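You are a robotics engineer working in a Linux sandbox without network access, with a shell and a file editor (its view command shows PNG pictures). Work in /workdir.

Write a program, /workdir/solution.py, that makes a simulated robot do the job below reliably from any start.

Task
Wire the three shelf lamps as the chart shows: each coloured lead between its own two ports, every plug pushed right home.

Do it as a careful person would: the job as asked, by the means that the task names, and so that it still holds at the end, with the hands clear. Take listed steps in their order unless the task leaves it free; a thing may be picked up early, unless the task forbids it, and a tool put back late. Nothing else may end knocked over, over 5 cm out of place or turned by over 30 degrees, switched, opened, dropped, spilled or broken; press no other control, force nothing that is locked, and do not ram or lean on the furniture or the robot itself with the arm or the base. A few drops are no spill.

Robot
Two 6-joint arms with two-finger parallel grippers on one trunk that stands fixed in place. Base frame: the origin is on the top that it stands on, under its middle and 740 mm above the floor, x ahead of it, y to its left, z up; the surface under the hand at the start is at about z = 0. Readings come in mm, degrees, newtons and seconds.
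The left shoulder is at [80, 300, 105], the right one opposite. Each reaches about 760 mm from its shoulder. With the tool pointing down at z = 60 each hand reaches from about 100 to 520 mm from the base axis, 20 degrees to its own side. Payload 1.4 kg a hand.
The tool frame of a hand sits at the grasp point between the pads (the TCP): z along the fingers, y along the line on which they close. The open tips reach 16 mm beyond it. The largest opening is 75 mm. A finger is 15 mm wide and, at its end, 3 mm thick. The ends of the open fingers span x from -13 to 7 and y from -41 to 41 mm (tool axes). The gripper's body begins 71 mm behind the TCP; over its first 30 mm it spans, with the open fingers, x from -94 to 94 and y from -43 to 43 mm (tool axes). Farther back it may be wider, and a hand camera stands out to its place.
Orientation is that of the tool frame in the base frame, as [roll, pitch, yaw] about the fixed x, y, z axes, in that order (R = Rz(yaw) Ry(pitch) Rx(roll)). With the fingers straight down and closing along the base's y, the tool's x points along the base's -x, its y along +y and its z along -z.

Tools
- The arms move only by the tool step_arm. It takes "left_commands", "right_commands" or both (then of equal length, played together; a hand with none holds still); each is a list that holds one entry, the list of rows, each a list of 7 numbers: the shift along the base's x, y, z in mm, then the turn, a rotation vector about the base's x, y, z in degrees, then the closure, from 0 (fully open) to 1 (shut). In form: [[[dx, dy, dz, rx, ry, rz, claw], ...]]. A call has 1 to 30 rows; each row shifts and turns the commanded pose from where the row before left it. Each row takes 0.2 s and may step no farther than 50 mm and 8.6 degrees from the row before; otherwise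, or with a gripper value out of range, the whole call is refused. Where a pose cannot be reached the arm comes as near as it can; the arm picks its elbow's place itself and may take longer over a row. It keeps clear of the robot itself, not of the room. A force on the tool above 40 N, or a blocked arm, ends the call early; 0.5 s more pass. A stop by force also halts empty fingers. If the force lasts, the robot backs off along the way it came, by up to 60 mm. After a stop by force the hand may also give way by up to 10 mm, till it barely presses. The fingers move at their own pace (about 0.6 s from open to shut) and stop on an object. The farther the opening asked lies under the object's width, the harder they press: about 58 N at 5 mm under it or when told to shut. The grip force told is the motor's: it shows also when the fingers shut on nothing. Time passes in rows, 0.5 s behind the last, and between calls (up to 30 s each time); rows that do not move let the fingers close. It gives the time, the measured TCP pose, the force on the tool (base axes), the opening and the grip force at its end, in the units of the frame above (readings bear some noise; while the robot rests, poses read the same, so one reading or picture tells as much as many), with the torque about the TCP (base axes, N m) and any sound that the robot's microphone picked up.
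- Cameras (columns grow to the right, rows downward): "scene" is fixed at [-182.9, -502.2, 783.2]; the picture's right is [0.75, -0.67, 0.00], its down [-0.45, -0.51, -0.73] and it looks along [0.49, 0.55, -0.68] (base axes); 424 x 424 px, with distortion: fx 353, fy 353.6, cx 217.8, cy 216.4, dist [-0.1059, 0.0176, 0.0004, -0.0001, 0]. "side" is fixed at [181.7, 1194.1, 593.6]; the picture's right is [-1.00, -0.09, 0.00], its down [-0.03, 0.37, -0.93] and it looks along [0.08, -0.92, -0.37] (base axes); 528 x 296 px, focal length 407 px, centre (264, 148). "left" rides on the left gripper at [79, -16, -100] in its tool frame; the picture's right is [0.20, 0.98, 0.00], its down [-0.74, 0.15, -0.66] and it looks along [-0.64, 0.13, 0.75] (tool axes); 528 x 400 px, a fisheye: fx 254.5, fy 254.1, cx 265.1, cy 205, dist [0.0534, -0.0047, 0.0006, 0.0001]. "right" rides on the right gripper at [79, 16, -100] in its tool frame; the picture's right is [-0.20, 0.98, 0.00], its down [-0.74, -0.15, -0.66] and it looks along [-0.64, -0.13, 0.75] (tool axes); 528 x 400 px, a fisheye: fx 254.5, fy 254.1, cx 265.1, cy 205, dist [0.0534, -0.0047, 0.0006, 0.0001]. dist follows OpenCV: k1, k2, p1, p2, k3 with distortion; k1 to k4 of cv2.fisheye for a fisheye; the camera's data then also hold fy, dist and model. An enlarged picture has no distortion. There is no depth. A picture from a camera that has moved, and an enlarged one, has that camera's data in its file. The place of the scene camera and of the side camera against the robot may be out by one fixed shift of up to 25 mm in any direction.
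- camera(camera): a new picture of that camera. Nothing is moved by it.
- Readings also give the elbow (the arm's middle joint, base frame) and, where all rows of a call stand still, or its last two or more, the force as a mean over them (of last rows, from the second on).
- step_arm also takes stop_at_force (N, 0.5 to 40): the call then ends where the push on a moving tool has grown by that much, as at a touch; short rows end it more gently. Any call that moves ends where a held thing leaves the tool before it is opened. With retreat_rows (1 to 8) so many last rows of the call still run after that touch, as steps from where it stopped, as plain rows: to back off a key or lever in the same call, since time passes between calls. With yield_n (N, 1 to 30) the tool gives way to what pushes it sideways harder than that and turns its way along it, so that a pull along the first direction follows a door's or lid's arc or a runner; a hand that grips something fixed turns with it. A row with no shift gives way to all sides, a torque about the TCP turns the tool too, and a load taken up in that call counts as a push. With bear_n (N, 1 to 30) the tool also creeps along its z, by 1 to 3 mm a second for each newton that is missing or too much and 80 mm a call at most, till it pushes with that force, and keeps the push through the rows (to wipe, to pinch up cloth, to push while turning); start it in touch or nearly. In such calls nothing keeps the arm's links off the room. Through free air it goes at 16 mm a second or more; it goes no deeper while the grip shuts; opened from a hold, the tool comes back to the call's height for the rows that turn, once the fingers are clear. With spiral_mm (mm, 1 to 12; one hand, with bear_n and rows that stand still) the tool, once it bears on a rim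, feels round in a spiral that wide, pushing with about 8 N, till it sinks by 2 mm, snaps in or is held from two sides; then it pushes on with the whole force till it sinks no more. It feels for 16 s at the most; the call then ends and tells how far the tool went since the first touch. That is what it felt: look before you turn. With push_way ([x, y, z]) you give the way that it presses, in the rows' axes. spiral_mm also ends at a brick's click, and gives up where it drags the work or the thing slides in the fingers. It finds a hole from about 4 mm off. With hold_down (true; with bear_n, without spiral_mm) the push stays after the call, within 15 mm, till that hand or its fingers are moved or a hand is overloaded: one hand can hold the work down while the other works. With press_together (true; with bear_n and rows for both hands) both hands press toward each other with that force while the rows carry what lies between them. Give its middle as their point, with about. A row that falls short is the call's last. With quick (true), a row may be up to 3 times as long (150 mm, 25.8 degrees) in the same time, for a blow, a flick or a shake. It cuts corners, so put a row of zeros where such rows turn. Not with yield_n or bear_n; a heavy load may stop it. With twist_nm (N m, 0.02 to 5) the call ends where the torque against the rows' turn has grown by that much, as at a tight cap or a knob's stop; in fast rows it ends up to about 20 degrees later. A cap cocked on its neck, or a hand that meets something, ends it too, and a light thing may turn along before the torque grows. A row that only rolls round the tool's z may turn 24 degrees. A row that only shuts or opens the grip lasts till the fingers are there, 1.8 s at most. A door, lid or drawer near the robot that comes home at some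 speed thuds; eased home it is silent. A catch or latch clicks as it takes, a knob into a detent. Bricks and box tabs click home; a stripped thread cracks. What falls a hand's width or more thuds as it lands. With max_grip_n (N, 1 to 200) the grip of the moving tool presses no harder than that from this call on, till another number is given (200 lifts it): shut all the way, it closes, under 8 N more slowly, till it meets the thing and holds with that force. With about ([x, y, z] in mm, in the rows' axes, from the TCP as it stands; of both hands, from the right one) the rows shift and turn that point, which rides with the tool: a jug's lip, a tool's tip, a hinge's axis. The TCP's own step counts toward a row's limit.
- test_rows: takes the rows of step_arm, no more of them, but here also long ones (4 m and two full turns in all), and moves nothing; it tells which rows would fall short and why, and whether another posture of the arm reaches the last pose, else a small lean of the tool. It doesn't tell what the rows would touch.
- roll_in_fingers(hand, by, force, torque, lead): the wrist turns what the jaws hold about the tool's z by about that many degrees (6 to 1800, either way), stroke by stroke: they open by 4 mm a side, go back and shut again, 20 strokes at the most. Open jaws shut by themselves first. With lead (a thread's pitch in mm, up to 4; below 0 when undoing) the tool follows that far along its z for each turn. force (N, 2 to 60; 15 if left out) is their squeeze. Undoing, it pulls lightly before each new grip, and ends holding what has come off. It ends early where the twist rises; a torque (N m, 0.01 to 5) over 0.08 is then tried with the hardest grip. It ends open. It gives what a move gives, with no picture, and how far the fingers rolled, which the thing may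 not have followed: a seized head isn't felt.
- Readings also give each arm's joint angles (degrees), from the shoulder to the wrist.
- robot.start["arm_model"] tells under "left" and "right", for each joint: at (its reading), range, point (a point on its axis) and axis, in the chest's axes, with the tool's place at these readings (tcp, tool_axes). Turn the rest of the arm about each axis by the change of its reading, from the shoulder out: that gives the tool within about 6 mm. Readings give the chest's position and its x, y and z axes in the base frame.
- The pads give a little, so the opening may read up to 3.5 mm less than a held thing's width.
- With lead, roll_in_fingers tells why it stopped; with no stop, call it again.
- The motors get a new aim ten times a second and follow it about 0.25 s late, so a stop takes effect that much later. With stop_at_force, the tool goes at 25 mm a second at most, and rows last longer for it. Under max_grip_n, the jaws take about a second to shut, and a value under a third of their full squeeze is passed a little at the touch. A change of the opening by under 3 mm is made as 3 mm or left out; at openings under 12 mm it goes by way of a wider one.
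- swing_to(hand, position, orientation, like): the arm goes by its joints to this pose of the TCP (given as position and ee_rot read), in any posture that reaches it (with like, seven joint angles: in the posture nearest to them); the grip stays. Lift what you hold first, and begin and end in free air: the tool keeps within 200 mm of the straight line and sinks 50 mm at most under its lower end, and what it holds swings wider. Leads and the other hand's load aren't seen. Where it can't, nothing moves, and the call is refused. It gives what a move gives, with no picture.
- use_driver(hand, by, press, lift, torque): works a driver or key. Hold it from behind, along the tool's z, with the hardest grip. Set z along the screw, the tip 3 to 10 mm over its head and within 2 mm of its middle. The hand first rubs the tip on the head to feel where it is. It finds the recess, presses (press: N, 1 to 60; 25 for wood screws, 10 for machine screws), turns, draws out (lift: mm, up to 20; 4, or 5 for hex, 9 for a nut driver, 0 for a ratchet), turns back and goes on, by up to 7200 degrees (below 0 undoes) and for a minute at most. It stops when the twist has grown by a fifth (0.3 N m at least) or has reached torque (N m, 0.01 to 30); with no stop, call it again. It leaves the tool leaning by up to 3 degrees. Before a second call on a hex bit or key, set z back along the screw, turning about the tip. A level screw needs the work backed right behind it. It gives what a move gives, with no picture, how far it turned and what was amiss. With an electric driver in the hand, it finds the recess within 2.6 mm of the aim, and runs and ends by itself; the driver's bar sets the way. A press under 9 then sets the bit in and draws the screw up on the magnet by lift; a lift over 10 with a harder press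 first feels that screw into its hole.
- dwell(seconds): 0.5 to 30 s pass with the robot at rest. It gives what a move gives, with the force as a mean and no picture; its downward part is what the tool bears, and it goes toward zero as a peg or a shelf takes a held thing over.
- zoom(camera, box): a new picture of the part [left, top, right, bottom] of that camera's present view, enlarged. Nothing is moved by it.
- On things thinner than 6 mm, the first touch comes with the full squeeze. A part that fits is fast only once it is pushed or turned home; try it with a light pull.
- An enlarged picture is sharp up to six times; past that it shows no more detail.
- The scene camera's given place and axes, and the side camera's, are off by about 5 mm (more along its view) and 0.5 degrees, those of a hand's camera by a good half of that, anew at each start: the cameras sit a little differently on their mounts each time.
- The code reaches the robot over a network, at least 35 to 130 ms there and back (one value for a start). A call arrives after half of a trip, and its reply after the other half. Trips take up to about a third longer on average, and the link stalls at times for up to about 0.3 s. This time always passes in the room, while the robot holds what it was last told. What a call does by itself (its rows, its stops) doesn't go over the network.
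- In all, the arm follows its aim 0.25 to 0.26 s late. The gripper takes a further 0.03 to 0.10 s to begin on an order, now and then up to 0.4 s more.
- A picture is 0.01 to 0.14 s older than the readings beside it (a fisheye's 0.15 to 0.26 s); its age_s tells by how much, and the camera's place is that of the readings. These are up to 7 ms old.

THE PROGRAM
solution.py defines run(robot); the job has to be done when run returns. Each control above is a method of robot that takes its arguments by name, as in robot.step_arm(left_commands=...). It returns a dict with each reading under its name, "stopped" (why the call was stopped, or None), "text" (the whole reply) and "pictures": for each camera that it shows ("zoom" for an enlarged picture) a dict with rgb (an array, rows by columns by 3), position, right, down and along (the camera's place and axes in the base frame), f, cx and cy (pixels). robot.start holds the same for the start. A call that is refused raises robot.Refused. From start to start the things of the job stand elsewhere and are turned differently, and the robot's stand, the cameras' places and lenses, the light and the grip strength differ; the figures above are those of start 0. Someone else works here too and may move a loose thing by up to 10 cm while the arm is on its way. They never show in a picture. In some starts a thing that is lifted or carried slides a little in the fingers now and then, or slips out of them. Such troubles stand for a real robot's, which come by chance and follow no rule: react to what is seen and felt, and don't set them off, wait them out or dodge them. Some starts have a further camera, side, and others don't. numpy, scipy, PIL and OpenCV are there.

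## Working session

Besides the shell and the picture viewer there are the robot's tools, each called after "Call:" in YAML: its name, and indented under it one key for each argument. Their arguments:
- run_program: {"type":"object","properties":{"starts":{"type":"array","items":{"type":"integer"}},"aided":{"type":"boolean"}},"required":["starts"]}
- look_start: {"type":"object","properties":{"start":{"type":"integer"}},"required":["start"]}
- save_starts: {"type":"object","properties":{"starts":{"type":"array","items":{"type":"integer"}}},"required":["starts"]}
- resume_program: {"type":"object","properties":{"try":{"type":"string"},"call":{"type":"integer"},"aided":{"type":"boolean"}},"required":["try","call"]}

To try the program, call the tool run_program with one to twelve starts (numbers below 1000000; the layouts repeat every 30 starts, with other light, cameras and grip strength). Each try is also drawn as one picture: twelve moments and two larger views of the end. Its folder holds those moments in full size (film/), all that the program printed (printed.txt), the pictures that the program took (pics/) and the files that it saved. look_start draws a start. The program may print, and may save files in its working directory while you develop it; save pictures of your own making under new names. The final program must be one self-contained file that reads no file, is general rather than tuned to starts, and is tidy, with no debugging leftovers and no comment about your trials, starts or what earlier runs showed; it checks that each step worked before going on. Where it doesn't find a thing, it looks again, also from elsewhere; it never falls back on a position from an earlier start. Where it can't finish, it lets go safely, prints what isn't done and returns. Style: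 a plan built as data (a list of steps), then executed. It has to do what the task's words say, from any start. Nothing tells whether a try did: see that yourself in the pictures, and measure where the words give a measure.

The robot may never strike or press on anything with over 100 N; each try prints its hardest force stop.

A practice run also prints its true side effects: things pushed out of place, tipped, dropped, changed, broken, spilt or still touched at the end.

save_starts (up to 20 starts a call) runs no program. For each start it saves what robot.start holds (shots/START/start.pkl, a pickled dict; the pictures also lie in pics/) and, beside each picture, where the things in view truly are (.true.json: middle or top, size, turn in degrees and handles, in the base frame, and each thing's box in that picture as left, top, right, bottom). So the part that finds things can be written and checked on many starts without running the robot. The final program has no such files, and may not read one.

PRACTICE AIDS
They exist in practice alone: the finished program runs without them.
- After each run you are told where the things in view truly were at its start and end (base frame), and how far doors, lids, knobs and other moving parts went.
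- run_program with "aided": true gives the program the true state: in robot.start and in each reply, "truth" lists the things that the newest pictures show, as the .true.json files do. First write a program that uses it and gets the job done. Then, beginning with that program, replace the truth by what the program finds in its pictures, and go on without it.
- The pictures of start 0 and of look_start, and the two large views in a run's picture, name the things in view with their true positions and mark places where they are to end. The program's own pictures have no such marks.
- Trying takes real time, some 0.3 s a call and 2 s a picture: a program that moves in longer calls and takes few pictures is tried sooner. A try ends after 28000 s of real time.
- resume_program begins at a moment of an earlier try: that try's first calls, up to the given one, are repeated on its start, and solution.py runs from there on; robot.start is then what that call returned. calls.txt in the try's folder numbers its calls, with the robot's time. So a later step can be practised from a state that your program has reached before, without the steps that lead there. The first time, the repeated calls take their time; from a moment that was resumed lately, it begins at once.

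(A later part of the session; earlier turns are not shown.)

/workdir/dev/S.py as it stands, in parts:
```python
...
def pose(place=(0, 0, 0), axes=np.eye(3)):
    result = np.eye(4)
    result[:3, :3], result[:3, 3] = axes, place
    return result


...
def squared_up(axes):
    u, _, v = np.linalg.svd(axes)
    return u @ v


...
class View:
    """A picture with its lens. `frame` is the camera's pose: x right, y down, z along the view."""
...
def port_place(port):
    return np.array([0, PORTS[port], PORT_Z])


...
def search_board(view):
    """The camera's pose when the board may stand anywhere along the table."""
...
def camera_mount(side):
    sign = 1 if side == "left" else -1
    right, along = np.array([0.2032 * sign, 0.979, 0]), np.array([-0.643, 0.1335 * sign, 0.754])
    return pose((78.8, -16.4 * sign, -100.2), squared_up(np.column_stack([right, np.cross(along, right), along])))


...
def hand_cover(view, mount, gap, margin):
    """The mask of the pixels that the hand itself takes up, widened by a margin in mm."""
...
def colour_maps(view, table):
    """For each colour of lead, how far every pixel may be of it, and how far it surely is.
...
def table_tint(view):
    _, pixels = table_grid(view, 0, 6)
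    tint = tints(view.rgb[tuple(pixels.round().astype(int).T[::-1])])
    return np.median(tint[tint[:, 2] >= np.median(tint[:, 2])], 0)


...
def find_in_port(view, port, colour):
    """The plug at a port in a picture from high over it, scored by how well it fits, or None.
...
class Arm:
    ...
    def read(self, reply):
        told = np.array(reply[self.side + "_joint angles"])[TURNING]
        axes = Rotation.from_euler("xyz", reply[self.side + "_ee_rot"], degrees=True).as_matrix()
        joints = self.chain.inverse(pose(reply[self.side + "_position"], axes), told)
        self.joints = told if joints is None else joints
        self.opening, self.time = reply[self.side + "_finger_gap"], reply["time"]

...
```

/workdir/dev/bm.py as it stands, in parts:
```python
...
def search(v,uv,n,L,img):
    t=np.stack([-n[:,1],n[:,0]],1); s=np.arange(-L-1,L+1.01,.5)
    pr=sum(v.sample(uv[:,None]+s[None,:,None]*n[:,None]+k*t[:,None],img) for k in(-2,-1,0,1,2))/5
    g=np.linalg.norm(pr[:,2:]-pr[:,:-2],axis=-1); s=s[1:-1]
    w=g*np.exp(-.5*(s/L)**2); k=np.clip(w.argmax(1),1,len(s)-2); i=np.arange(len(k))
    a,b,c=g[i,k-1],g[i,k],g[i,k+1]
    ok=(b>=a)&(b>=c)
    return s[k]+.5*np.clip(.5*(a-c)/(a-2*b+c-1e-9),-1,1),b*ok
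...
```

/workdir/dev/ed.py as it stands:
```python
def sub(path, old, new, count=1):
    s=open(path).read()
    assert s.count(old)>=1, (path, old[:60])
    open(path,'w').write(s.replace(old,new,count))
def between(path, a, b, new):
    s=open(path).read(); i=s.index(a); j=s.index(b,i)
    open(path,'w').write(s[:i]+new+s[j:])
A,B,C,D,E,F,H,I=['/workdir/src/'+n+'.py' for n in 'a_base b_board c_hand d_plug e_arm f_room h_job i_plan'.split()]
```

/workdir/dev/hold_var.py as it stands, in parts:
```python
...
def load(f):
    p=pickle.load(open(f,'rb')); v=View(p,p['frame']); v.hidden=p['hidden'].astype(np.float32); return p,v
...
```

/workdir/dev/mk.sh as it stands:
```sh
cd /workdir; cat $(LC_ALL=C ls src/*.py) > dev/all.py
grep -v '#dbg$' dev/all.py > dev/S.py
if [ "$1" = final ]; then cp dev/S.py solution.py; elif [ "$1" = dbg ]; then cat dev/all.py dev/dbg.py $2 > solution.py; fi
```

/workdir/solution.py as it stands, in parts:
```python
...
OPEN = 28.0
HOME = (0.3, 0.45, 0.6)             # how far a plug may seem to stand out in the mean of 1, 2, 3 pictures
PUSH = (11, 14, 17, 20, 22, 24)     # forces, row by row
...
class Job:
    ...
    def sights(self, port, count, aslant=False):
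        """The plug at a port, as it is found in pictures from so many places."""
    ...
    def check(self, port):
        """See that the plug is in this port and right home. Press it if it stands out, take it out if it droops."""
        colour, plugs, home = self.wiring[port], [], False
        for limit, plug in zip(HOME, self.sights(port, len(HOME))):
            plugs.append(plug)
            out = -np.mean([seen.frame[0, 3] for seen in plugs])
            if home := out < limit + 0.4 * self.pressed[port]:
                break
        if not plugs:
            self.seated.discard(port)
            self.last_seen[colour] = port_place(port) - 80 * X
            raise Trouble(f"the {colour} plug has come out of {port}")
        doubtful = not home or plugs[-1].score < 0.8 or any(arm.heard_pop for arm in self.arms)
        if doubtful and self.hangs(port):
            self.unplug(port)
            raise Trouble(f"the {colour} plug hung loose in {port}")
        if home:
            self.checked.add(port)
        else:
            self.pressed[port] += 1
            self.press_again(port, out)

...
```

```bash
cd /workdir; cat > dev/ck3.py <<'E'
import glob,re,numpy as np,collections,pickle,os
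PORTS = {"power out": 335, "dimmer in": 242, "dimmer out": 198, "brass lamp": 100, "splitter in": 0,
         "splitter 1": -40, "splitter 2": -80, "splitter 3": -120, "white lamp": -225, "green lamp": -340}
out=[]
for d in sorted(glob.glob('runs/04[023]_start*')+glob.glob('runs/03[56]_start*')):
    if not os.path.exists(d+'/log.txt'): continue
    L=open(d+'/log.txt').read().split('\n')
    seq=[];port=None
    for l in L:
        m=re.search(r'== put the \w+ plug into (.*)',l)
        if m: port=m[1]; 
        m=re.search(r'== check (.*)',l)
        if m: port=m[1]
        m=re.search(r'c(\d+)\s+pressed \[(.*?)\] (True|False) (\d+) (\d+)',l)
        if m: seq.append(('p',port,int(m[1]),np.array(m[2].split(),float),m[3]=='True',int(m[4]),int(m[5])))
        m=re.search(r'c(\d+)\s+pic (\w+)',l)
        if m and m[2][-1] in 'w': 
            t=pickle.load(open(f'{d}/{m[2]}.pkl','rb'))['truth']
            if t:
                t=t['things'] if isinstance(t,dict) else t
                seq.append(('t',int(m[1]),[o['centre'] for o in t if 'plug' in o['name'] and o['centre'][2]>28 and o['centre'][0]>418]))
    ys=[c[1] for s in seq if s[0]=='t' for c in s[2]]
    if not ys: continue
    by=max((-75,-25,25,75,125),key=lambda b:sum(min(abs(y-b-p) for p in PORTS.values())<1.5 for y in ys))
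    for i,s in enumerate(seq):
        if s[0]=='p' and (s[4] or s[6]==29):
            hist=[]
            for u in seq[i+1:]:
                if u[0]=='p' and u[1]==s[1]: break
                if u[0]=='t':
                    hist+=[c[0] for c in u[2] if abs(c[1]-by-PORTS[s[1]])<5]
            if hist: out.append((d[5:],s[1],s[2],s[3],s[5],s[6],[k for j,k in enumerate(hist) if j==0 or k!=hist[j-1]]))
pickle.dump(out,open('dev/ck3.pkl','wb'))
print(len(out), collections.Counter((o[5],o[6][0],o[6][-1]) for o in out))
for o in out:
    if min(o[6])<427: print(o)
for port in PORTS:
    for t in (427,426):
        v=np.array([o[3] for o in out if o[1]==port and o[6][0]==t and o[5]!=29])
        if len(v): print(port,t,len(v),np.median(v,0).round(1),v.std(0).round(1))
E
python dev/ck3.py
```

```text
Traceback (most recent call last):
  File "/workdir/dev/ck3.py", line 31, in <module>
    hist+=[c[0] for c in u[2] if abs(c[1]-by-PORTS[s[1]])<5]
                                             ~~~~~^^^^^^
KeyError: None
```

```bash
cd /workdir; sed -i "s/if s\[0\]=='p' and (s\[4\] or s\[6\]==29):/if s[0]=='p' and s[1] in PORTS and (s[4] or s[6]==29):/" dev/ck3.py; timeout 300 python dev/ck3.py; md5sum solution.py; cp solution.py dev/final_v13.py
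```

```text
313 Counter({(24, 427.0, 427.0): 263, (29, 427.0, 427.0): 21, (24, 427.0, 426.0): 14, (24, 426.0, 426.0): 6, (25, 427.0, 427.0): 4, (25, 426.0, 426.0): 2, (24, 427.0, 425.0): 2, (24, 427.0, 423.0): 1})
('035_start842232', 'green lamp', 535, array([  -0.6, -338.8,   34.5]), 0, 24, [427.0, 426.0])
('035_start842232', 'green lamp', 614, array([   3.3, -120. ,   34.5]), 0, 24, [426.0])
('040_start180570', 'green lamp', 103, array([   0.5, -338.5,   33.9]), 0, 24, [427.0, 426.0])
('040_start248334', 'splitter 1', 284, array([  3.2, -41.3,  33.6]), 5, 25, [426.0])
('040_start697528', 'splitter 3', 140, array([   2.2, -119.7,   33.5]), 0, 24, [427.0, 426.0])
('040_start697528', 'splitter 2', 566, array([  0.7, -80.4,  29.7]), 5, 25, [426.0])
('040_start805722', 'green lamp', 50, array([   2.4, -338.7,   34.4]), 0, 24, [427.0, 423.0])
('040_start805722', 'splitter 3', 81, array([   3. , -120.3,   33.9]), 0, 24, [427.0, 426.0])
('040_start815317', 'dimmer out', 133, array([  2.7, 199.8,  34. ]), 0, 24, [427.0, 426.0])
('040_start838772', 'splitter 2', 271, array([  0.7, -81.1,  34.1]), 0, 24, [427.0, 426.0])
('042_start559094', 'dimmer in', 140, array([  3.2, 242.5,  34.1]), 0, 24, [427.0, 426.0])
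('042_start740718', 'green lamp', 52, array([-3.000e-01, -3.401e+02,  3.380e+01]), 0, 24, [426.0])
('042_start740718', 'splitter in', 132, array([ 0.9,  1.5, 33.9]), 0, 24, [426.0])
('043_start452259', 'splitter 3', 82, array([   1.4, -120.2,   34.1]), 0, 24, [427.0, 426.0])
('043_start547124', 'power out', 106, array([  0.9, 337.3,  35.3]), 0, 24, [427.0, 425.0])
('043_start547124', 'dimmer in', 132, array([  2.3, 242.6,  34.9]), 0, 24, [427.0, 426.0])
('043_start547124', 'splitter in', 253, array([-0. , -0.7, 34.6]), 0, 24, [426.0])
('043_start547124', 'dimmer out', 484, array([  0.6, 197.9,  33.5]), 0, 24, [426.0])
('043_start679833', 'green lamp', 51, array([  -1.3, -339.6,   35.3]), 0, 24, [427.0, 425.0])
('043_start679833', 'splitter 3', 82, array([   2. , -120. ,   34.3]), 0, 24, [427.0, 426.0])
('043_start816745', 'green lamp', 50, array([   0.8, -340.5,   34.8]), 0, 24, [427.0, 426.0])
('043_start82424', 'dimmer in', 137, array([  2.5, 242.3,  33.9]), 0, 24, [427.0, 426.0])
('043_start846104', 'dimmer in', 134, array([  1.3, 242.2,  34.2]), 0, 24, [427.0, 426.0])
('043_start846104', 'splitter in', 232, array([ 0.1, -0.3, 33.9]), 0, 24, [427.0, 426.0])
('043_start846104', 'splitter 1', 485, array([  5.1, -41.5,  35.2]), 0, 24, [426.0])
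power out 427 29 [  1.4 334.1  34.8] [1.1 1.5 0.5]
dimmer in 427 29 [  2.3 242.4  34.1] [0.8 0.9 0.3]
dimmer out 427 28 [  2.6 199.   33.9] [1.2 0.8 0.5]
dimmer out 426 1 [  0.6 197.9  33.5] [0. 0. 0.]
brass lamp 427 29 [  1.5 100.5  33.8] [2.3 0.9 0.9]
splitter in 427 27 [ 0.7  0.2 33.9] [1.1 1.  0.4]
splitter in 426 2 [ 0.4  0.4 34.2] [0.4 1.1 0.4]
splitter 1 427 27 [  2.7 -40.5  33.7] [1.2 1.  0.4]
splitter 1 426 2 [  4.2 -41.4  34.4] [0.9 0.1 0.8]
splitter 2 427 28 [  1.4 -80.5  33.8] [1.  0.8 0.4]
splitter 2 426 1 [  0.7 -80.4  29.7] [0. 0. 0.]
splitter 3 427 29 [   2.  -120.    33.9] [1.  0.8 0.4]
white lamp 427 29 [   2.4 -226.3   33.9] [1.7 1.  0.8]
green lamp 427 29 [   0.4 -338.8   34.7] [1.2 1.  0.4]
green lamp 426 2 [   1.5 -230.    34.2] [  1.8 110.    0.4]
a6036051b45f5fc909bc151e56a199be  solution.py
```

```bash
cd /workdir/dev; cat > ck4.py <<'E'
import glob,re,numpy as np,collections,json,cv2
from S import *
eps=[]
for f in sorted(glob.glob('../runs/04[023]_start*/log.txt')+glob.glob('../runs/03[56]_start*/log.txt')):
    cur=None
    for l in open(f):
        if '== ' in l:
            cur=None
            if '== check' in l: cur=[f,l.split('== check ')[1].strip(),[],None]; eps.append(cur)
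        m=re.search(r'check ([a-z0-9 ]+?) False \(np.float64\(([-\d.]+)\).*\[([\d.]+)\]\s*$',l)
        if m and cur: cur[2].append(float(m[2])); cur[3]=float(m[3])
eps=[e for e in eps if e[2]]
print(len(eps),'checks in',len({e[0] for e in eps}),'runs')
for lim in ((.3,.45,.6),(.3,.3,.4),(.3,.3,.3),(.2,.25,.3)):
    c=collections.Counter()
    for e in eps:
        ok=any(np.mean(e[2][:k+1])<lim[k] for k in range(min(3,len(e[2]))))
        c[(e[3]>=427 and 'flush' or 'out', 'accept' if ok else 'press' if len(e[2])>=3 else 'more')]+=1
    print(lim,sorted(c.items()))
def load(p):
    j=json.load(open(p+'.json')); j['rgb']=cv2.imread(p+'.png')[...,::-1]
    return j, pose(np.array(j['position'])-[440.5,25,0], squared_up(np.column_stack([j['right'],j['down'],j['along']])))
d='../runs/046_start671943/pics/'
for w,z in (('396_right','397_zoom'),('400_right','401_zoom')):
    j,fr=load(d+w); v=View(j,fr); v.hidden=np.maximum(v.hidden,hand_cover(v,camera_mount('right'),20,4))
    fix=search_board(v); v.frame=fix.frame
    jz,_=load(d+z); c=View(jz,fix.frame.copy()); c.maps=colour_maps(c,table_tint(v))
    p=find_in_port(c,'green lamp','orange')
    print(z,round(fix.share,2),(fix.frame[:3,3]-port_place('green lamp')).round(1),p and (round(-p.frame[0,3],2),round(p.score,2)))
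E
timeout 120 python ck4.py
```

```text
637 checks in 52 runs
(0.3, 0.45, 0.6) [(('flush', 'accept'), 573), (('flush', 'more'), 7), (('flush', 'press'), 9), (('out', 'accept'), 34), (('out', 'press'), 14)]
(0.3, 0.3, 0.4) [(('flush', 'accept'), 550), (('flush', 'more'), 23), (('flush', 'press'), 16), (('out', 'accept'), 32), (('out', 'press'), 16)]
(0.3, 0.3, 0.3) [(('flush', 'accept'), 549), (('flush', 'more'), 23), (('flush', 'press'), 17), (('out', 'accept'), 32), (('out', 'press'), 16)]
(0.2, 0.25, 0.3) [(('flush', 'accept'), 504), (('flush', 'more'), 68), (('flush', 'press'), 17), (('out', 'accept'), 26), (('out', 'more'), 6), (('out', 'press'), 16)]
397_zoom 0.67 [ -0.6 -10.  223.2] (np.float64(0.36), np.float64(1.0))
401_zoom 0.73 [  0.7  60.6 185.4] (np.float64(0.35), np.float64(1.0))
```

```bash
cd /workdir/dev; python - <<'E'
from ed import *
sub(H, "HOME = (0.3, 0.45, 0.6)             # how far a plug may seem to stand out in the mean of 1, 2, 3 pictures",
       "HOME = 0.3                          # how far a plug may seem to stand out, as the mean of up to three pictures")
sub(H, "for limit, plug in zip(HOME, self.sights(port, len(HOME))):", "for plug in self.sights(port, 3):")
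sub(H, "if home := out < limit + 0.4 * self.pressed[port]:", "if home := out < HOME + 0.4 * self.pressed[port]:")
E
cd ..; sh dev/mk.sh final; diff dev/final_v13.py solution.py; python -c "import solution"; awk 'length>120' solution.py; grep -n "note(\|keep(\|#dbg\|trace(\|HOME" solution.py; md5sum solution.py; python - <<'E'
import random,glob
used={int(d.split('start')[1]) for d in glob.glob('runs/*_start*') if d.split('start')[1].isdigit()}
r=random.SystemRandom(); s=[]
while len(s)<12:
    k=r.randrange(1000,1000000)
    if k not in used and k%30 not in [x%30 for x in s]: s.append(k)
print(s,[x%30 for x in s])
E
```

```text
1150c1150
< HOME = (0.3, 0.45, 0.6)             # how far a plug may seem to stand out in the mean of 1, 2, 3 pictures
---
> HOME = 0.3                          # how far a plug may seem to stand out, as the mean of up to three pictures
1801c1801
<         for limit, plug in zip(HOME, self.sights(port, len(HOME))):
---
>         for plug in self.sights(port, 3):
1804c1804
<             if home := out < limit + 0.4 * self.pressed[port]:
---
>             if home := out < HOME + 0.4 * self.pressed[port]:
1150:HOME = 0.3                          # how far a plug may seem to stand out, as the mean of up to three pictures
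1804:            if home := out < HOME + 0.4 * self.pressed[port]:
ce1fe292429804a0e2cada4a9c961594  solution.py
[473195, 404342, 657027, 266024, 204975, 470393, 954800, 23521, 641578, 930227, 394211, 239632] [5, 2, 27, 14, 15, 23, 20, 1, 28, 17, 11, 22]
```

Call:
run_program:
  starts: [473195,404342,657027,266024,204975,470393,954800,23521,641578,930227,394211,239632]

```text
start 473195: the program ran to its end; ended at 774 s after 406 calls; force stops 0; side effects: none; picture: runs/047_start473195/film.png
truly, at the start (base frame, mm): red lead middle [225.0, 195.0, 3.0]; red barrel plug middle [347.0, 208.0, 7.0], turned -106.0 degrees; red barrel plug middle [323.0, 121.0, 7.0], turned -106.0 degrees; blue lead middle [253.0, 351.0, 3.0]; blue barrel plug middle [354.0, 419.0, 7.0], turned -78.0 degrees; blue barrel plug middle [373.0, 331.0, 7.0], turned -78.0 degrees; yellow lead middle [196.0, -237.0, 5.0]; yellow barrel plug middle [313.0, -266.0, 7.0], turned -126.0 degrees; yellow barrel plug middle [264.0, -341.0, 6.0], turned -125.0 degrees; black lead middle [214.0, -181.0, 3.0]; black barrel plug middle [315.0, -114.0, 7.0], turned -77.0 degrees; black barrel plug middle [336.0, -202.0, 7.0], turned -79.0 degrees; orange lead middle [242.0, -49.0, 3.0]; orange barrel plug middle [339.0, 26.0, 7.0], turned -74.0 degrees; orange barrel plug middle [364.0, -61.0, 7.0], turned -74.0 degrees; wiring chart middle [632.0, -1.0, 178.0], turned -92.0 degrees
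truly, at the end (base frame, mm): red lead middle [319.0, 291.0, 16.0]; red barrel plug middle [427.0, 360.0, 33.0], turned -91.0 degrees; red barrel plug middle [427.0, 267.0, 34.0], turned -90.0 degrees; blue lead middle [326.0, 144.0, 17.0]; blue barrel plug middle [427.0, 223.0, 34.0], turned -90.0 degrees; blue barrel plug middle [427.0, 25.0, 34.0], turned -91.0 degrees; yellow lead middle [320.0, -106.0, 16.0]; yellow barrel plug middle [427.0, -15.0, 34.0], turned -90.0 degrees; yellow barrel plug middle [427.0, -200.0, 34.0], turned -90.0 degrees; black lead middle [323.0, 20.0, 16.0]; black barrel plug middle [427.0, 125.0, 34.0], turned -90.0 degrees; black barrel plug middle [427.0, -55.0, 34.0], turned -90.0 degrees; orange lead middle [340.0, -175.0, 19.0]; orange barrel plug middle [427.0, -95.0, 34.0], turned -90.0 degrees; orange barrel plug middle [427.0, -315.0, 34.0], turned -91.0 degrees
All ten plugs are in their ports and right home.

start 404342: the program ran to its end; ended at 1219 s after 636 calls; force stops 0; side effects: none; picture: runs/047_start404342/film.png
truly, at the start (base frame, mm): red lead middle [181.0, 136.0, 4.0]; red barrel plug middle [274.0, 205.0, 7.0], turned -78.0 degrees; red barrel plug middle [308.0, 128.0, 6.0], turned -77.0 degrees; blue lead middle [225.0, 477.0, 3.0]; blue barrel plug middle [339.0, 523.0, 7.0], turned -89.0 degrees; blue barrel plug middle [340.0, 433.0, 7.0], turned -89.0 degrees; yellow lead middle [121.0, -99.0, 3.0]; yellow barrel plug middle [238.0, -63.0, 7.0], turned -94.0 degrees; yellow barrel plug middle [231.0, -152.0, 7.0], turned -94.0 degrees; black lead middle [249.0, -40.0, 3.0]; black barrel plug middle [371.0, -46.0, 7.0], turned -114.0 degrees; black barrel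 plug middle [334.0, -128.0, 7.0], turned -114.0 degrees; orange lead middle [230.0, 131.0, 3.0]; orange barrel plug middle [348.0, 153.0, 7.0], turned -99.0 degrees; orange barrel plug middle [335.0, 64.0, 7.0], turned -99.0 degrees; wiring chart middle [649.0, 116.0, 178.0], turned -91.0 degrees
truly, at the end (base frame, mm): red lead middle [315.0, 404.0, 15.0]; red barrel plug middle [427.0, 460.0, 34.0], turned -90.0 degrees; red barrel plug middle [427.0, 367.0, 34.0], turned -90.0 degrees; blue lead middle [321.0, 224.0, 15.0]; blue barrel plug middle [427.0, 323.0, 34.0], turned -90.0 degrees; blue barrel plug middle [427.0, 125.0, 33.0], turned -90.0 degrees; yellow lead middle [346.0, -18.0, 19.0]; yellow barrel plug middle [427.0, -100.0, 34.0], turned -91.0 degrees; yellow barrel plug middle [427.0, 85.0, 34.0], turned -90.0 degrees; black lead middle [380.0, 84.0, 30.0]; black barrel plug middle [427.0, 224.0, 34.0], turned -88.0 degrees; black barrel plug middle [427.0, 45.0, 35.0], turned 86.0 degrees; orange lead middle [343.0, -73.0, 19.0]; orange barrel plug middle [426.0, 6.0, 34.0], turned -92.0 degrees; orange barrel plug middle [427.0, -215.0, 34.0], turned -92.0 degrees; wiring chart middle [649.0, 116.0, 178.0], turned -91.0 degrees
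Could not put the yellow plug into splitter 1: another cable lies over the yellow plug.
Could not check splitter 2: the black plug has come out of splitter 2.
All ten plugs are in their ports and right home.

start 657027: the program ran to its end; ended at 758 s after 397 calls; force stops 0; side effects: none; picture: runs/047_start657027/film.png
truly, at the start (base frame, mm): red lead middle [255.0, 200.0, 3.0]; red barrel plug middle [361.0, 261.0, 7.0], turned -82.0 degrees; red barrel plug middle [374.0, 172.0, 7.0], turned -82.0 degrees; blue lead middle [274.0, 373.0, 3.0]; blue barrel plug middle [394.0, 395.0, 7.0], turned -101.0 degrees; blue barrel plug middle [377.0, 307.0, 7.0], turned -101.0 degrees; yellow lead middle [248.0, -294.0, 3.0]; yellow barrel plug middle [370.0, -287.0, 7.0], turned -109.0 degrees; yellow barrel plug middle [341.0, -373.0, 7.0], turned -109.0 degrees; black lead middle [157.0, -98.0, 3.0]; black barrel plug middle [273.0, -60.0, 7.0], turned -93.0 degrees; black barrel plug middle [268.0, -150.0, 7.0], turned -93.0 degrees; orange lead middle [264.0, 59.0, 3.0]; orange barrel plug middle [387.0, 56.0, 7.0], turned -113.0 degrees; orange barrel plug middle [351.0, -27.0, 7.0], turned -113.0 degrees; wiring chart middle [638.0, -26.0, 178.0], turned -86.0 degrees
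truly, at the end (base frame, mm): red lead middle [319.0, 291.0, 17.0]; red barrel plug middle [427.0, 360.0, 34.0], turned -90.0 degrees; red barrel plug middle [427.0, 267.0, 34.0], turned -90.0 degrees; blue lead middle [327.0, 145.0, 18.0]; blue barrel plug middle [427.0, 223.0, 34.0], turned -90.0 degrees; blue barrel plug middle [427.0, 25.0, 34.0], turned -90.0 degrees; yellow lead middle [324.0, -124.0, 19.0]; yellow barrel plug middle [427.0, -15.0, 34.0], turned -90.0 degrees; yellow barrel plug middle [427.0, -200.0, 33.0], turned -91.0 degrees; black lead middle [319.0, 37.0, 16.0]; black barrel plug middle [427.0, 125.0, 34.0], turned -90.0 degrees; black barrel plug middle [427.0, -55.0, 34.0], turned -90.0 degrees; orange lead middle [330.0, -187.0, 16.0]; orange barrel plug middle [427.0, -95.0, 33.0], turned -90.0 degrees; orange barrel plug middle [427.0, -315.0, 34.0], turned -91.0 degrees
All ten plugs are in their ports and right home.

start 266024: the program ran to its end; ended at 1608 s after 769 calls; force stops 0; side effects: none; picture: runs/047_start266024/film.png
truly, at the start (base frame, mm): red lead middle [171.0, -20.0, 6.0]; red barrel plug middle [253.0, 76.0, 6.0], turned -56.0 degrees; red barrel plug middle [286.0, -3.0, 7.0], turned -61.0 degrees; blue lead middle [260.0, 141.0, 3.0]; blue barrel plug middle [371.0, 193.0, 7.0], turned -86.0 degrees; blue barrel plug middle [377.0, 103.0, 7.0], turned -86.0 degrees; yellow lead middle [224.0, -375.0, 3.0]; yellow barrel plug middle [346.0, -365.0, 7.0], turned -107.0 degrees; yellow barrel plug middle [320.0, -451.0, 7.0], turned -107.0 degrees; black lead middle [204.0, -88.0, 4.0]; black barrel plug middle [326.0, -79.0, 6.0], turned -108.0 degrees; black barrel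 plug middle [301.0, -165.0, 7.0], turned -107.0 degrees; orange lead middle [277.0, -86.0, 3.0]; orange barrel plug middle [397.0, -59.0, 7.0], turned -97.0 degrees; orange barrel plug middle [384.0, -148.0, 7.0], turned -99.0 degrees; wiring chart middle [651.0, -87.0, 178.0], turned -91.0 degrees
truly, at the end (base frame, mm): red lead middle [337.0, 163.0, 16.0]; red barrel plug middle [427.0, 260.0, 34.0], turned -90.0 degrees; red barrel plug middle [426.0, 168.0, 33.0], turned -91.0 degrees; blue lead middle [360.0, 45.0, 28.0]; blue barrel plug middle [427.0, -75.0, 34.0], turned -90.0 degrees; blue barrel plug middle [427.0, 123.0, 34.0], turned -90.0 degrees; yellow lead middle [326.0, -228.0, 18.0]; yellow barrel plug middle [427.0, -115.0, 34.0], turned -90.0 degrees; yellow barrel plug middle [427.0, -300.0, 34.0], turned -91.0 degrees; black lead middle [340.0, -63.0, 17.0]; black barrel plug middle [427.0, -155.0, 34.0], turned -91.0 degrees; black barrel plug middle [426.0, 24.0, 33.0], turned -88.0 degrees; orange lead middle [329.0, -288.0, 15.0]; orange barrel plug middle [427.0, -195.0, 34.0], turned -90.0 degrees; orange barrel plug middle [427.0, -415.0, 34.0], turned -91.0 degrees; wiring chart middle [651.0, -87.0, 178.0], turned -91.0 degrees
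Could not put the blue plug into dimmer out: the blue plug slipped out.
Could not check splitter in: the blue plug has come out of splitter in.
Could not put the blue plug into splitter in: the fingers did not shut on the blue plug alone.
All ten plugs are in their ports and right home.

start 204975: the program ran to its end; ended at 749 s after 417 calls; force stops 0; side effects: none; picture: runs/047_start204975/film.png
truly, at the start (base frame, mm): red lead middle [245.0, 94.0, 4.0]; red barrel plug middle [336.0, 174.0, 6.0], turned -69.0 degrees; red barrel plug middle [369.0, 91.0, 6.0], turned -73.0 degrees; blue lead middle [269.0, 349.0, 3.0]; blue barrel plug middle [390.0, 368.0, 7.0], turned -102.0 degrees; blue barrel plug middle [370.0, 280.0, 7.0], turned -102.0 degrees; yellow lead middle [261.0, -316.0, 3.0]; yellow barrel plug middle [381.0, -290.0, 7.0], turned -100.0 degrees; yellow barrel plug middle [366.0, -379.0, 7.0], turned -100.0 degrees; black lead middle [212.0, -125.0, 3.0]; black barrel plug middle [334.0, -112.0, 7.0], turned -106.0 degrees; black barrel plug middle [310.0, -199.0, 7.0], turned -106.0 degrees; orange lead middle [239.0, 5.0, 4.0]; orange barrel plug middle [359.0, 25.0, 6.0], turned -100.0 degrees; orange barrel plug middle [341.0, -62.0, 7.0], turned -102.0 degrees; wiring chart middle [642.0, 59.0, 178.0], turned -91.0 degrees
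truly, at the end (base frame, mm): red lead middle [317.0, 250.0, 16.0]; red barrel plug middle [427.0, 310.0, 34.0], turned -90.0 degrees; red barrel plug middle [427.0, 217.0, 34.0], turned -90.0 degrees; blue lead middle [321.0, 73.0, 17.0]; blue barrel plug middle [427.0, 173.0, 34.0], turned -90.0 degrees; blue barrel plug middle [427.0, -25.0, 35.0], turned -90.0 degrees; yellow lead middle [320.0, -158.0, 16.0]; yellow barrel plug middle [427.0, -65.0, 34.0], turned -90.0 degrees; yellow barrel plug middle [427.0, -250.0, 34.0], turned -90.0 degrees; black lead middle [319.0, -16.0, 16.0]; black barrel plug middle [427.0, 75.0, 34.0], turned -90.0 degrees; black barrel plug middle [427.0, -105.0, 34.0], turned -90.0 degrees; orange lead middle [325.0, -252.0, 16.0]; orange barrel plug middle [427.0, -145.0, 34.0], turned -90.0 degrees; orange barrel plug middle [427.0, -365.0, 33.0], turned -90.0 degrees; wiring chart middle [642.0, 59.0, 178.0], turned -91.0 degrees
All ten plugs are in their ports and right home.

start 470393: the program ran to its end; ended at 637 s after 342 calls; force stops 0; side effects: none; picture: runs/047_start470393/film.png
truly, at the start (base frame, mm): red lead middle [217.0, 132.0, 3.0]; red barrel plug middle [339.0, 110.0, 7.0], turned -122.0 degrees; red barrel plug middle [290.0, 35.0, 7.0], turned -121.0 degrees; blue lead middle [203.0, 256.0, 3.0]; blue barrel plug middle [318.0, 299.0, 7.0], turned -86.0 degrees; blue barrel plug middle [316.0, 222.0, 7.0], turned -86.0 degrees; yellow lead middle [253.0, -274.0, 3.0]; yellow barrel plug middle [375.0, -258.0, 7.0], turned -104.0 degrees; yellow barrel plug middle [353.0, -345.0, 7.0], turned -104.0 degrees; black lead middle [262.0, -135.0, 3.0]; black barrel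 plug middle [375.0, -87.0, 7.0], turned -89.0 degrees; black barrel plug middle [377.0, -177.0, 7.0], turned -89.0 degrees; orange lead middle [263.0, 5.0, 3.0]; orange barrel plug middle [375.0, 56.0, 7.0], turned -87.0 degrees; orange barrel plug middle [379.0, -34.0, 7.0], turned -87.0 degrees; wiring chart middle [637.0, 90.0, 178.0], turned -90.0 degrees
truly, at the end (base frame, mm): red lead middle [327.0, 277.0, 18.0]; red barrel plug middle [427.0, 360.0, 34.0], turned -90.0 degrees; red barrel plug middle [427.0, 267.0, 34.0], turned -90.0 degrees; blue lead middle [322.0, 129.0, 17.0]; blue barrel plug middle [427.0, 223.0, 34.0], turned -90.0 degrees; blue barrel plug middle [427.0, 25.0, 34.0], turned -90.0 degrees; yellow lead middle [325.0, -127.0, 18.0]; yellow barrel plug middle [427.0, -15.0, 34.0], turned -90.0 degrees; yellow barrel plug middle [427.0, -200.0, 34.0], turned -91.0 degrees; black lead middle [319.0, 33.0, 15.0]; black barrel plug middle [427.0, 125.0, 34.0], turned -90.0 degrees; black barrel plug middle [427.0, -55.0, 34.0], turned -90.0 degrees; orange lead middle [329.0, -187.0, 15.0]; orange barrel plug middle [427.0, -95.0, 34.0], turned -90.0 degrees; orange barrel plug middle [426.0, -315.0, 34.0], turned -91.0 degrees; wiring chart middle [637.0, 90.0, 178.0], turned -90.0 degrees
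All ten plugs are in their ports and right home.

start 954800: the program ran to its end; ended at 722 s after 388 calls; force stops 0; side effects: none; picture: runs/047_start954800/film.png
truly, at the start (base frame, mm): red lead middle [278.0, 131.0, 4.0]; red barrel plug middle [398.0, 157.0, 7.0], turned -100.0 degrees; red barrel plug middle [383.0, 68.0, 7.0], turned -100.0 degrees; blue lead middle [238.0, 450.0, 3.0]; blue barrel plug middle [361.0, 451.0, 7.0], turned -111.0 degrees; blue barrel plug middle [329.0, 367.0, 7.0], turned -111.0 degrees; yellow lead middle [230.0, -265.0, 3.0]; yellow barrel plug middle [337.0, -206.0, 7.0], turned -83.0 degrees; yellow barrel plug middle [348.0, -295.0, 7.0], turned -83.0 degrees; black lead middle [264.0, -134.0, 3.0]; black barrel plug middle [367.0, -69.0, 7.0], turned -79.0 degrees; black barrel plug middle [384.0, -157.0, 7.0], turned -79.0 degrees; orange lead middle [230.0, 93.0, 3.0]; orange barrel plug middle [351.0, 110.0, 7.0], turned -103.0 degrees; orange barrel plug middle [331.0, 23.0, 7.0], turned -103.0 degrees; wiring chart middle [643.0, 35.0, 178.0], turned -92.0 degrees
truly, at the end (base frame, mm): red lead middle [314.0, 361.0, 16.0]; red barrel plug middle [427.0, 410.0, 34.0], turned -90.0 degrees; red barrel plug middle [427.0, 317.0, 34.0], turned -90.0 degrees; blue lead middle [321.0, 173.0, 16.0]; blue barrel plug middle [427.0, 273.0, 34.0], turned -90.0 degrees; blue barrel plug middle [427.0, 75.0, 34.0], turned -90.0 degrees; yellow lead middle [323.0, -61.0, 17.0]; yellow barrel plug middle [427.0, 35.0, 34.0], turned -90.0 degrees; yellow barrel plug middle [427.0, -150.0, 34.0], turned -90.0 degrees; black lead middle [319.0, 84.0, 15.0]; black barrel plug middle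 [427.0, 175.0, 34.0], turned -90.0 degrees; black barrel plug middle [427.0, -5.0, 33.0], turned -90.0 degrees; orange lead middle [338.0, -133.0, 18.0]; orange barrel plug middle [427.0, -45.0, 34.0], turned -90.0 degrees; orange barrel plug middle [427.0, -265.0, 34.0], turned -91.0 degrees
All ten plugs are in their ports and right home.

start 23521: the program ran to its end; ended at 933 s after 513 calls; force stops 0; side effects: none; picture: runs/047_start23521/film.png
truly, at the start (base frame, mm): red lead middle [243.0, 54.0, 3.0]; red barrel plug middle [342.0, 126.0, 7.0], turned -75.0 degrees; red barrel plug middle [364.0, 39.0, 7.0], turned -75.0 degrees; blue lead middle [159.0, 139.0, 3.0]; blue barrel plug middle [234.0, 236.0, 7.0], turned -59.0 degrees; blue barrel plug middle [280.0, 159.0, 7.0], turned -59.0 degrees; yellow lead middle [270.0, -404.0, 3.0]; yellow barrel plug middle [382.0, -354.0, 7.0], turned -88.0 degrees; yellow barrel plug middle [386.0, -444.0, 7.0], turned -88.0 degrees; black lead middle [234.0, -129.0, 4.0]; black barrel plug middle [351.0, -92.0, 6.0], turned -94.0 degrees; black barrel plug middle [345.0, -182.0, 6.0], turned -94.0 degrees; orange lead middle [222.0, -61.0, 3.0]; orange barrel plug middle [344.0, -45.0, 7.0], turned -104.0 degrees; orange barrel plug middle [322.0, -132.0, 7.0], turned -104.0 degrees; wiring chart middle [643.0, -82.0, 178.0], turned -86.0 degrees
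truly, at the end (base frame, mm): red lead middle [314.0, 213.0, 17.0]; red barrel plug middle [427.0, 260.0, 34.0], turned -90.0 degrees; red barrel plug middle [427.0, 167.0, 34.0], turned -90.0 degrees; blue lead middle [321.0, 24.0, 17.0]; blue barrel plug middle [427.0, 123.0, 34.0], turned -90.0 degrees; blue barrel plug middle [427.0, -75.0, 34.0], turned -90.0 degrees; yellow lead middle [328.0, -233.0, 21.0]; yellow barrel plug middle [427.0, -115.0, 34.0], turned -90.0 degrees; yellow barrel plug middle [427.0, -300.0, 33.0], turned -90.0 degrees; black lead middle [355.0, -103.0, 24.0]; black barrel plug middle [427.0, 25.0, 34.0], turned 91.0 degrees; black barrel plug middle [427.0, -155.0, 34.0], turned 88.0 degrees; orange lead middle [336.0, -276.0, 21.0]; orange barrel plug middle [426.0, -195.0, 34.0], turned -91.0 degrees; orange barrel plug middle [427.0, -415.0, 34.0], turned -91.0 degrees; wiring chart middle [643.0, -82.0, 178.0], turned -86.0 degrees
All ten plugs are in their ports and right home.

start 641578: the program ran to its end; ended at 960 s after 498 calls; force stops 0; side effects: none; picture: runs/047_start641578/film.png
truly, at the start (base frame, mm): red lead middle [272.0, 289.0, 3.0]; red barrel plug middle [392.0, 263.0, 7.0], turned -124.0 degrees; red barrel plug middle [342.0, 188.0, 7.0], turned -124.0 degrees; blue lead middle [191.0, 209.0, 3.0]; blue barrel plug middle [254.0, 314.0, 7.0], turned -53.0 degrees; blue barrel plug middle [309.0, 243.0, 7.0], turned -52.0 degrees; yellow lead middle [257.0, -274.0, 3.0]; yellow barrel plug middle [330.0, -176.0, 7.0], turned -59.0 degrees; yellow barrel plug middle [377.0, -253.0, 7.0], turned -59.0 degrees; black lead middle [136.0, -12.0, 4.0]; black barrel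 plug middle [246.0, 41.0, 6.0], turned -85.0 degrees; black barrel plug middle [253.0, -47.0, 7.0], turned -85.0 degrees; orange lead middle [222.0, 38.0, 3.0]; orange barrel plug middle [329.0, 97.0, 7.0], turned -83.0 degrees; orange barrel plug middle [340.0, 7.0, 7.0], turned -83.0 degrees; wiring chart middle [648.0, 108.0, 178.0], turned -88.0 degrees
truly, at the end (base frame, mm): red lead middle [315.0, 361.0, 16.0]; red barrel plug middle [427.0, 410.0, 34.0], turned -90.0 degrees; red barrel plug middle [427.0, 317.0, 34.0], turned -90.0 degrees; blue lead middle [321.0, 174.0, 16.0]; blue barrel plug middle [427.0, 273.0, 34.0], turned -90.0 degrees; blue barrel plug middle [427.0, 75.0, 34.0], turned -90.0 degrees; yellow lead middle [320.0, -57.0, 18.0]; yellow barrel plug middle [427.0, 35.0, 34.0], turned -90.0 degrees; yellow barrel plug middle [426.0, -150.0, 35.0], turned -91.0 degrees; black lead middle [319.0, 88.0, 17.0]; black barrel plug middle [427.0, 175.0, 34.0], turned -90.0 degrees; black barrel plug middle [427.0, -5.0, 34.0], turned -90.0 degrees; orange lead middle [325.0, -152.0, 14.0]; orange barrel plug middle [427.0, -45.0, 34.0], turned -90.0 degrees; orange barrel plug middle [427.0, -265.0, 33.0], turned -90.0 degrees; wiring chart middle [648.0, 108.0, 178.0], turned -88.0 degrees
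Could not put the black plug into brass lamp: the fingers did not shut on the black plug alone.
All ten plugs are in their ports and right home.

start 930227: the program ran to its end; ended at 802 s after 433 calls; force stops 0; side effects: none; picture: runs/047_start930227/film.png
truly, at the start (base frame, mm): red lead middle [229.0, 281.0, 3.0]; red barrel plug middle [342.0, 238.0, 7.0], turned -133.0 degrees; red barrel plug middle [280.0, 166.0, 7.0], turned -134.0 degrees; blue lead middle [205.0, 318.0, 4.0]; blue barrel plug middle [310.0, 385.0, 7.0], turned -72.0 degrees; blue barrel plug middle [323.0, 299.0, 7.0], turned -84.0 degrees; yellow lead middle [242.0, -314.0, 3.0]; yellow barrel plug middle [342.0, -244.0, 7.0], turned -76.0 degrees; yellow barrel plug middle [363.0, -331.0, 7.0], turned -76.0 degrees; black lead middle [264.0, -65.0, 3.0]; black barrel plug middle [387.0, -59.0, 7.0], turned -109.0 degrees; black barrel plug middle [358.0, -145.0, 7.0], turned -109.0 degrees; orange lead middle [278.0, 77.0, 3.0]; orange barrel plug middle [393.0, 117.0, 7.0], turned -92.0 degrees; orange barrel plug middle [390.0, 28.0, 7.0], turned -92.0 degrees; wiring chart middle [641.0, 75.0, 178.0], turned -88.0 degrees
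truly, at the end (base frame, mm): red lead middle [333.0, 318.0, 18.0]; red barrel plug middle [427.0, 410.0, 34.0], turned -89.0 degrees; red barrel plug middle [427.0, 317.0, 34.0], turned -90.0 degrees; blue lead middle [359.0, 228.0, 23.0]; blue barrel plug middle [426.0, 274.0, 34.0], turned -94.0 degrees; blue barrel plug middle [426.0, 76.0, 34.0], turned -93.0 degrees; yellow lead middle [320.0, -56.0, 16.0]; yellow barrel plug middle [427.0, 35.0, 34.0], turned -90.0 degrees; yellow barrel plug middle [427.0, -150.0, 34.0], turned -91.0 degrees; black lead middle [321.0, 77.0, 16.0]; black barrel plug middle [427.0, 175.0, 34.0], turned -90.0 degrees; black barrel plug middle [427.0, -5.0, 34.0], turned -90.0 degrees; orange lead middle [346.0, -119.0, 20.0]; orange barrel plug middle [427.0, -45.0, 34.0], turned -90.0 degrees; orange barrel plug middle [427.0, -265.0, 33.0], turned -91.0 degrees; wiring chart middle [641.0, 75.0, 178.0], turned -88.0 degrees
All ten plugs are in their ports and right home.

start 394211: the program ran to its end; ended at 898 s after 479 calls; force stops 0; side effects: none; picture: runs/047_start394211/film.png
truly, at the start (base frame, mm): red lead middle [213.0, 120.0, 3.0]; red barrel plug middle [333.0, 97.0, 6.0], turned -125.0 degrees; red barrel plug middle [285.0, 20.0, 7.0], turned -119.0 degrees; blue lead middle [155.0, 119.0, 5.0]; blue barrel plug middle [253.0, 189.0, 7.0], turned -74.0 degrees; blue barrel plug middle [276.0, 113.0, 7.0], turned -75.0 degrees; yellow lead middle [254.0, -357.0, 3.0]; yellow barrel plug middle [373.0, -386.0, 7.0], turned -125.0 degrees; yellow barrel plug middle [321.0, -459.0, 7.0], turned -125.0 degrees; black lead middle [178.0, -97.0, 3.0]; black barrel plug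 middle [294.0, -58.0, 7.0], turned -93.0 degrees; black barrel plug middle [290.0, -148.0, 7.0], turned -93.0 degrees; orange lead middle [271.0, -12.0, 5.0]; orange barrel plug middle [389.0, 16.0, 7.0], turned -100.0 degrees; orange barrel plug middle [374.0, -72.0, 7.0], turned -100.0 degrees; wiring chart middle [652.0, -34.0, 178.0], turned -91.0 degrees
truly, at the end (base frame, mm): red lead middle [320.0, 181.0, 18.0]; red barrel plug middle [426.0, 259.0, 34.0], turned -87.0 degrees; red barrel plug middle [427.0, 167.0, 34.0], turned -89.0 degrees; blue lead middle [321.0, 23.0, 17.0]; blue barrel plug middle [427.0, 123.0, 34.0], turned -90.0 degrees; blue barrel plug middle [427.0, -75.0, 34.0], turned -90.0 degrees; yellow lead middle [324.0, -223.0, 19.0]; yellow barrel plug middle [427.0, -115.0, 34.0], turned -90.0 degrees; yellow barrel plug middle [427.0, -300.0, 34.0], turned -90.0 degrees; black lead middle [319.0, -63.0, 15.0]; black barrel plug middle [427.0, 25.0, 34.0], turned -90.0 degrees; black barrel plug middle [427.0, -155.0, 34.0], turned -90.0 degrees; orange lead middle [330.0, -286.0, 17.0]; orange barrel plug middle [427.0, -195.0, 34.0], turned -89.0 degrees; orange barrel plug middle [427.0, -415.0, 34.0], turned -91.0 degrees
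All ten plugs are in their ports and right home.

start 239632: the program ran to its end; ended at 835 s after 454 calls; force stops 0; side effects: none; picture: runs/047_start239632/film.png
truly, at the start (base frame, mm): red lead middle [200.0, 278.0, 4.0]; red barrel plug middle [322.0, 279.0, 7.0], turned -110.0 degrees; red barrel plug middle [291.0, 194.0, 7.0], turned -112.0 degrees; blue lead middle [230.0, 353.0, 3.0]; blue barrel plug middle [336.0, 414.0, 7.0], turned -81.0 degrees; blue barrel plug middle [350.0, 325.0, 7.0], turned -82.0 degrees; yellow lead middle [135.0, -97.0, 3.0]; yellow barrel plug middle [256.0, -76.0, 7.0], turned -102.0 degrees; yellow barrel plug middle [238.0, -165.0, 7.0], turned -102.0 degrees; black lead middle [261.0, -96.0, 3.0]; black barrel plug middle [383.0, -91.0, 7.0], turned -109.0 degrees; black barrel plug middle [355.0, -176.0, 7.0], turned -109.0 degrees; orange lead middle [224.0, 37.0, 3.0]; orange barrel plug middle [343.0, 67.0, 7.0], turned -97.0 degrees; orange barrel plug middle [331.0, -23.0, 7.0], turned -97.0 degrees; wiring chart middle [641.0, 167.0, 178.0], turned -88.0 degrees
truly, at the end (base frame, mm): red lead middle [319.0, 341.0, 17.0]; red barrel plug middle [427.0, 410.0, 34.0], turned -90.0 degrees; red barrel plug middle [427.0, 317.0, 34.0], turned -90.0 degrees; blue lead middle [327.0, 195.0, 16.0]; blue barrel plug middle [427.0, 273.0, 34.0], turned -90.0 degrees; blue barrel plug middle [427.0, 75.0, 34.0], turned -91.0 degrees; yellow lead middle [324.0, -74.0, 20.0]; yellow barrel plug middle [427.0, 35.0, 34.0], turned -89.0 degrees; yellow barrel plug middle [427.0, -150.0, 34.0], turned -91.0 degrees; black lead middle [324.0, 67.0, 17.0]; black barrel plug middle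 [427.0, 175.0, 34.0], turned -90.0 degrees; black barrel plug middle [427.0, -5.0, 34.0], turned -91.0 degrees; orange lead middle [334.0, -129.0, 21.0]; orange barrel plug middle [427.0, -45.0, 34.0], turned -90.0 degrees; orange barrel plug middle [427.0, -265.0, 34.0], turned -91.0 degrees; wiring chart middle [641.0, 167.0, 178.0], turned -88.0 degrees
All ten plugs are in their ports and right home.
```

```bash
cd /workdir/dev; cat > ck5.py <<'E'
import glob,json,cv2,numpy as np
from S import PORTS
cases=[(404342,125,'splitter 3'),(266024,-75,'dimmer in'),(266024,-75,'brass lamp'),(470393,25,'green lamp'),(23521,-75,'splitter 3'),
       (641578,75,'white lamp'),(930227,75,'dimmer out'),(930227,75,'splitter in'),(394211,-75,'power out')]
tiles=[]
for s,by,port in cases:
    fs=sorted(glob.glob(f'../runs/047_start{s}/pics/*_zoom.png'),key=lambda f:int(f.split('/')[-1].split('_')[0]))[-32:]
    hits=[]
    for f in fs:
        j=json.load(open(f[:-4]+'.json')); p=np.array(j['position'])
        if p[2]<165: continue
        ray=np.array(j['along'])+(264-j['cx'])/j['f']*np.array(j['right'])+(264-j['cy'])/j['f']*np.array(j['down'])
        hits.append((f,(p+ray*(34-p[2])/ray[2])[1]-by-PORTS[port]))
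    hits=[h for h in hits if abs(h[1])<24][-2:]
    print(s,port,[(h[0].split('/')[-1],round(h[1])) for h in hits])
    for f,_ in (hits*2)[:2]:
        im=cv2.resize(cv2.imread(f)[84:444,84:444],(300,300),interpolation=cv2.INTER_AREA); im=(255*(im/255)**.6).astype(np.uint8)
        cv2.putText(im,f'{s} {port} {f.split("/")[-1][:3]}',(3,14),0,.5,(255,255,255),1); tiles.append(im)
cv2.imwrite('v.png',np.vstack([np.hstack(tiles[k:k+6]) for k in range(0,len(tiles),6)]))
E
python ck5.py
```

```text
404342 splitter 3 [('672_zoom.png', 5), ('676_zoom.png', 2)]
266024 dimmer in [('767_zoom.png', -4), ('770_zoom.png', -1)]
266024 brass lamp [('786_zoom.png', 9), ('789_zoom.png', 12)]
470393 green lamp [('329_zoom.png', 6), ('359_zoom.png', -2)]
23521 splitter 3 [('438_zoom.png', 2), ('559_zoom.png', -4)]
641578 white lamp [('478_zoom.png', 4), ('548_zoom.png', 5)]
930227 dimmer out [('455_zoom.png', -2)]
930227 splitter in [('424_zoom.png', -12), ('470_zoom.png', -17)]
394211 power out [('486_zoom.png', 2), ('504_zoom.png', 3)]
```

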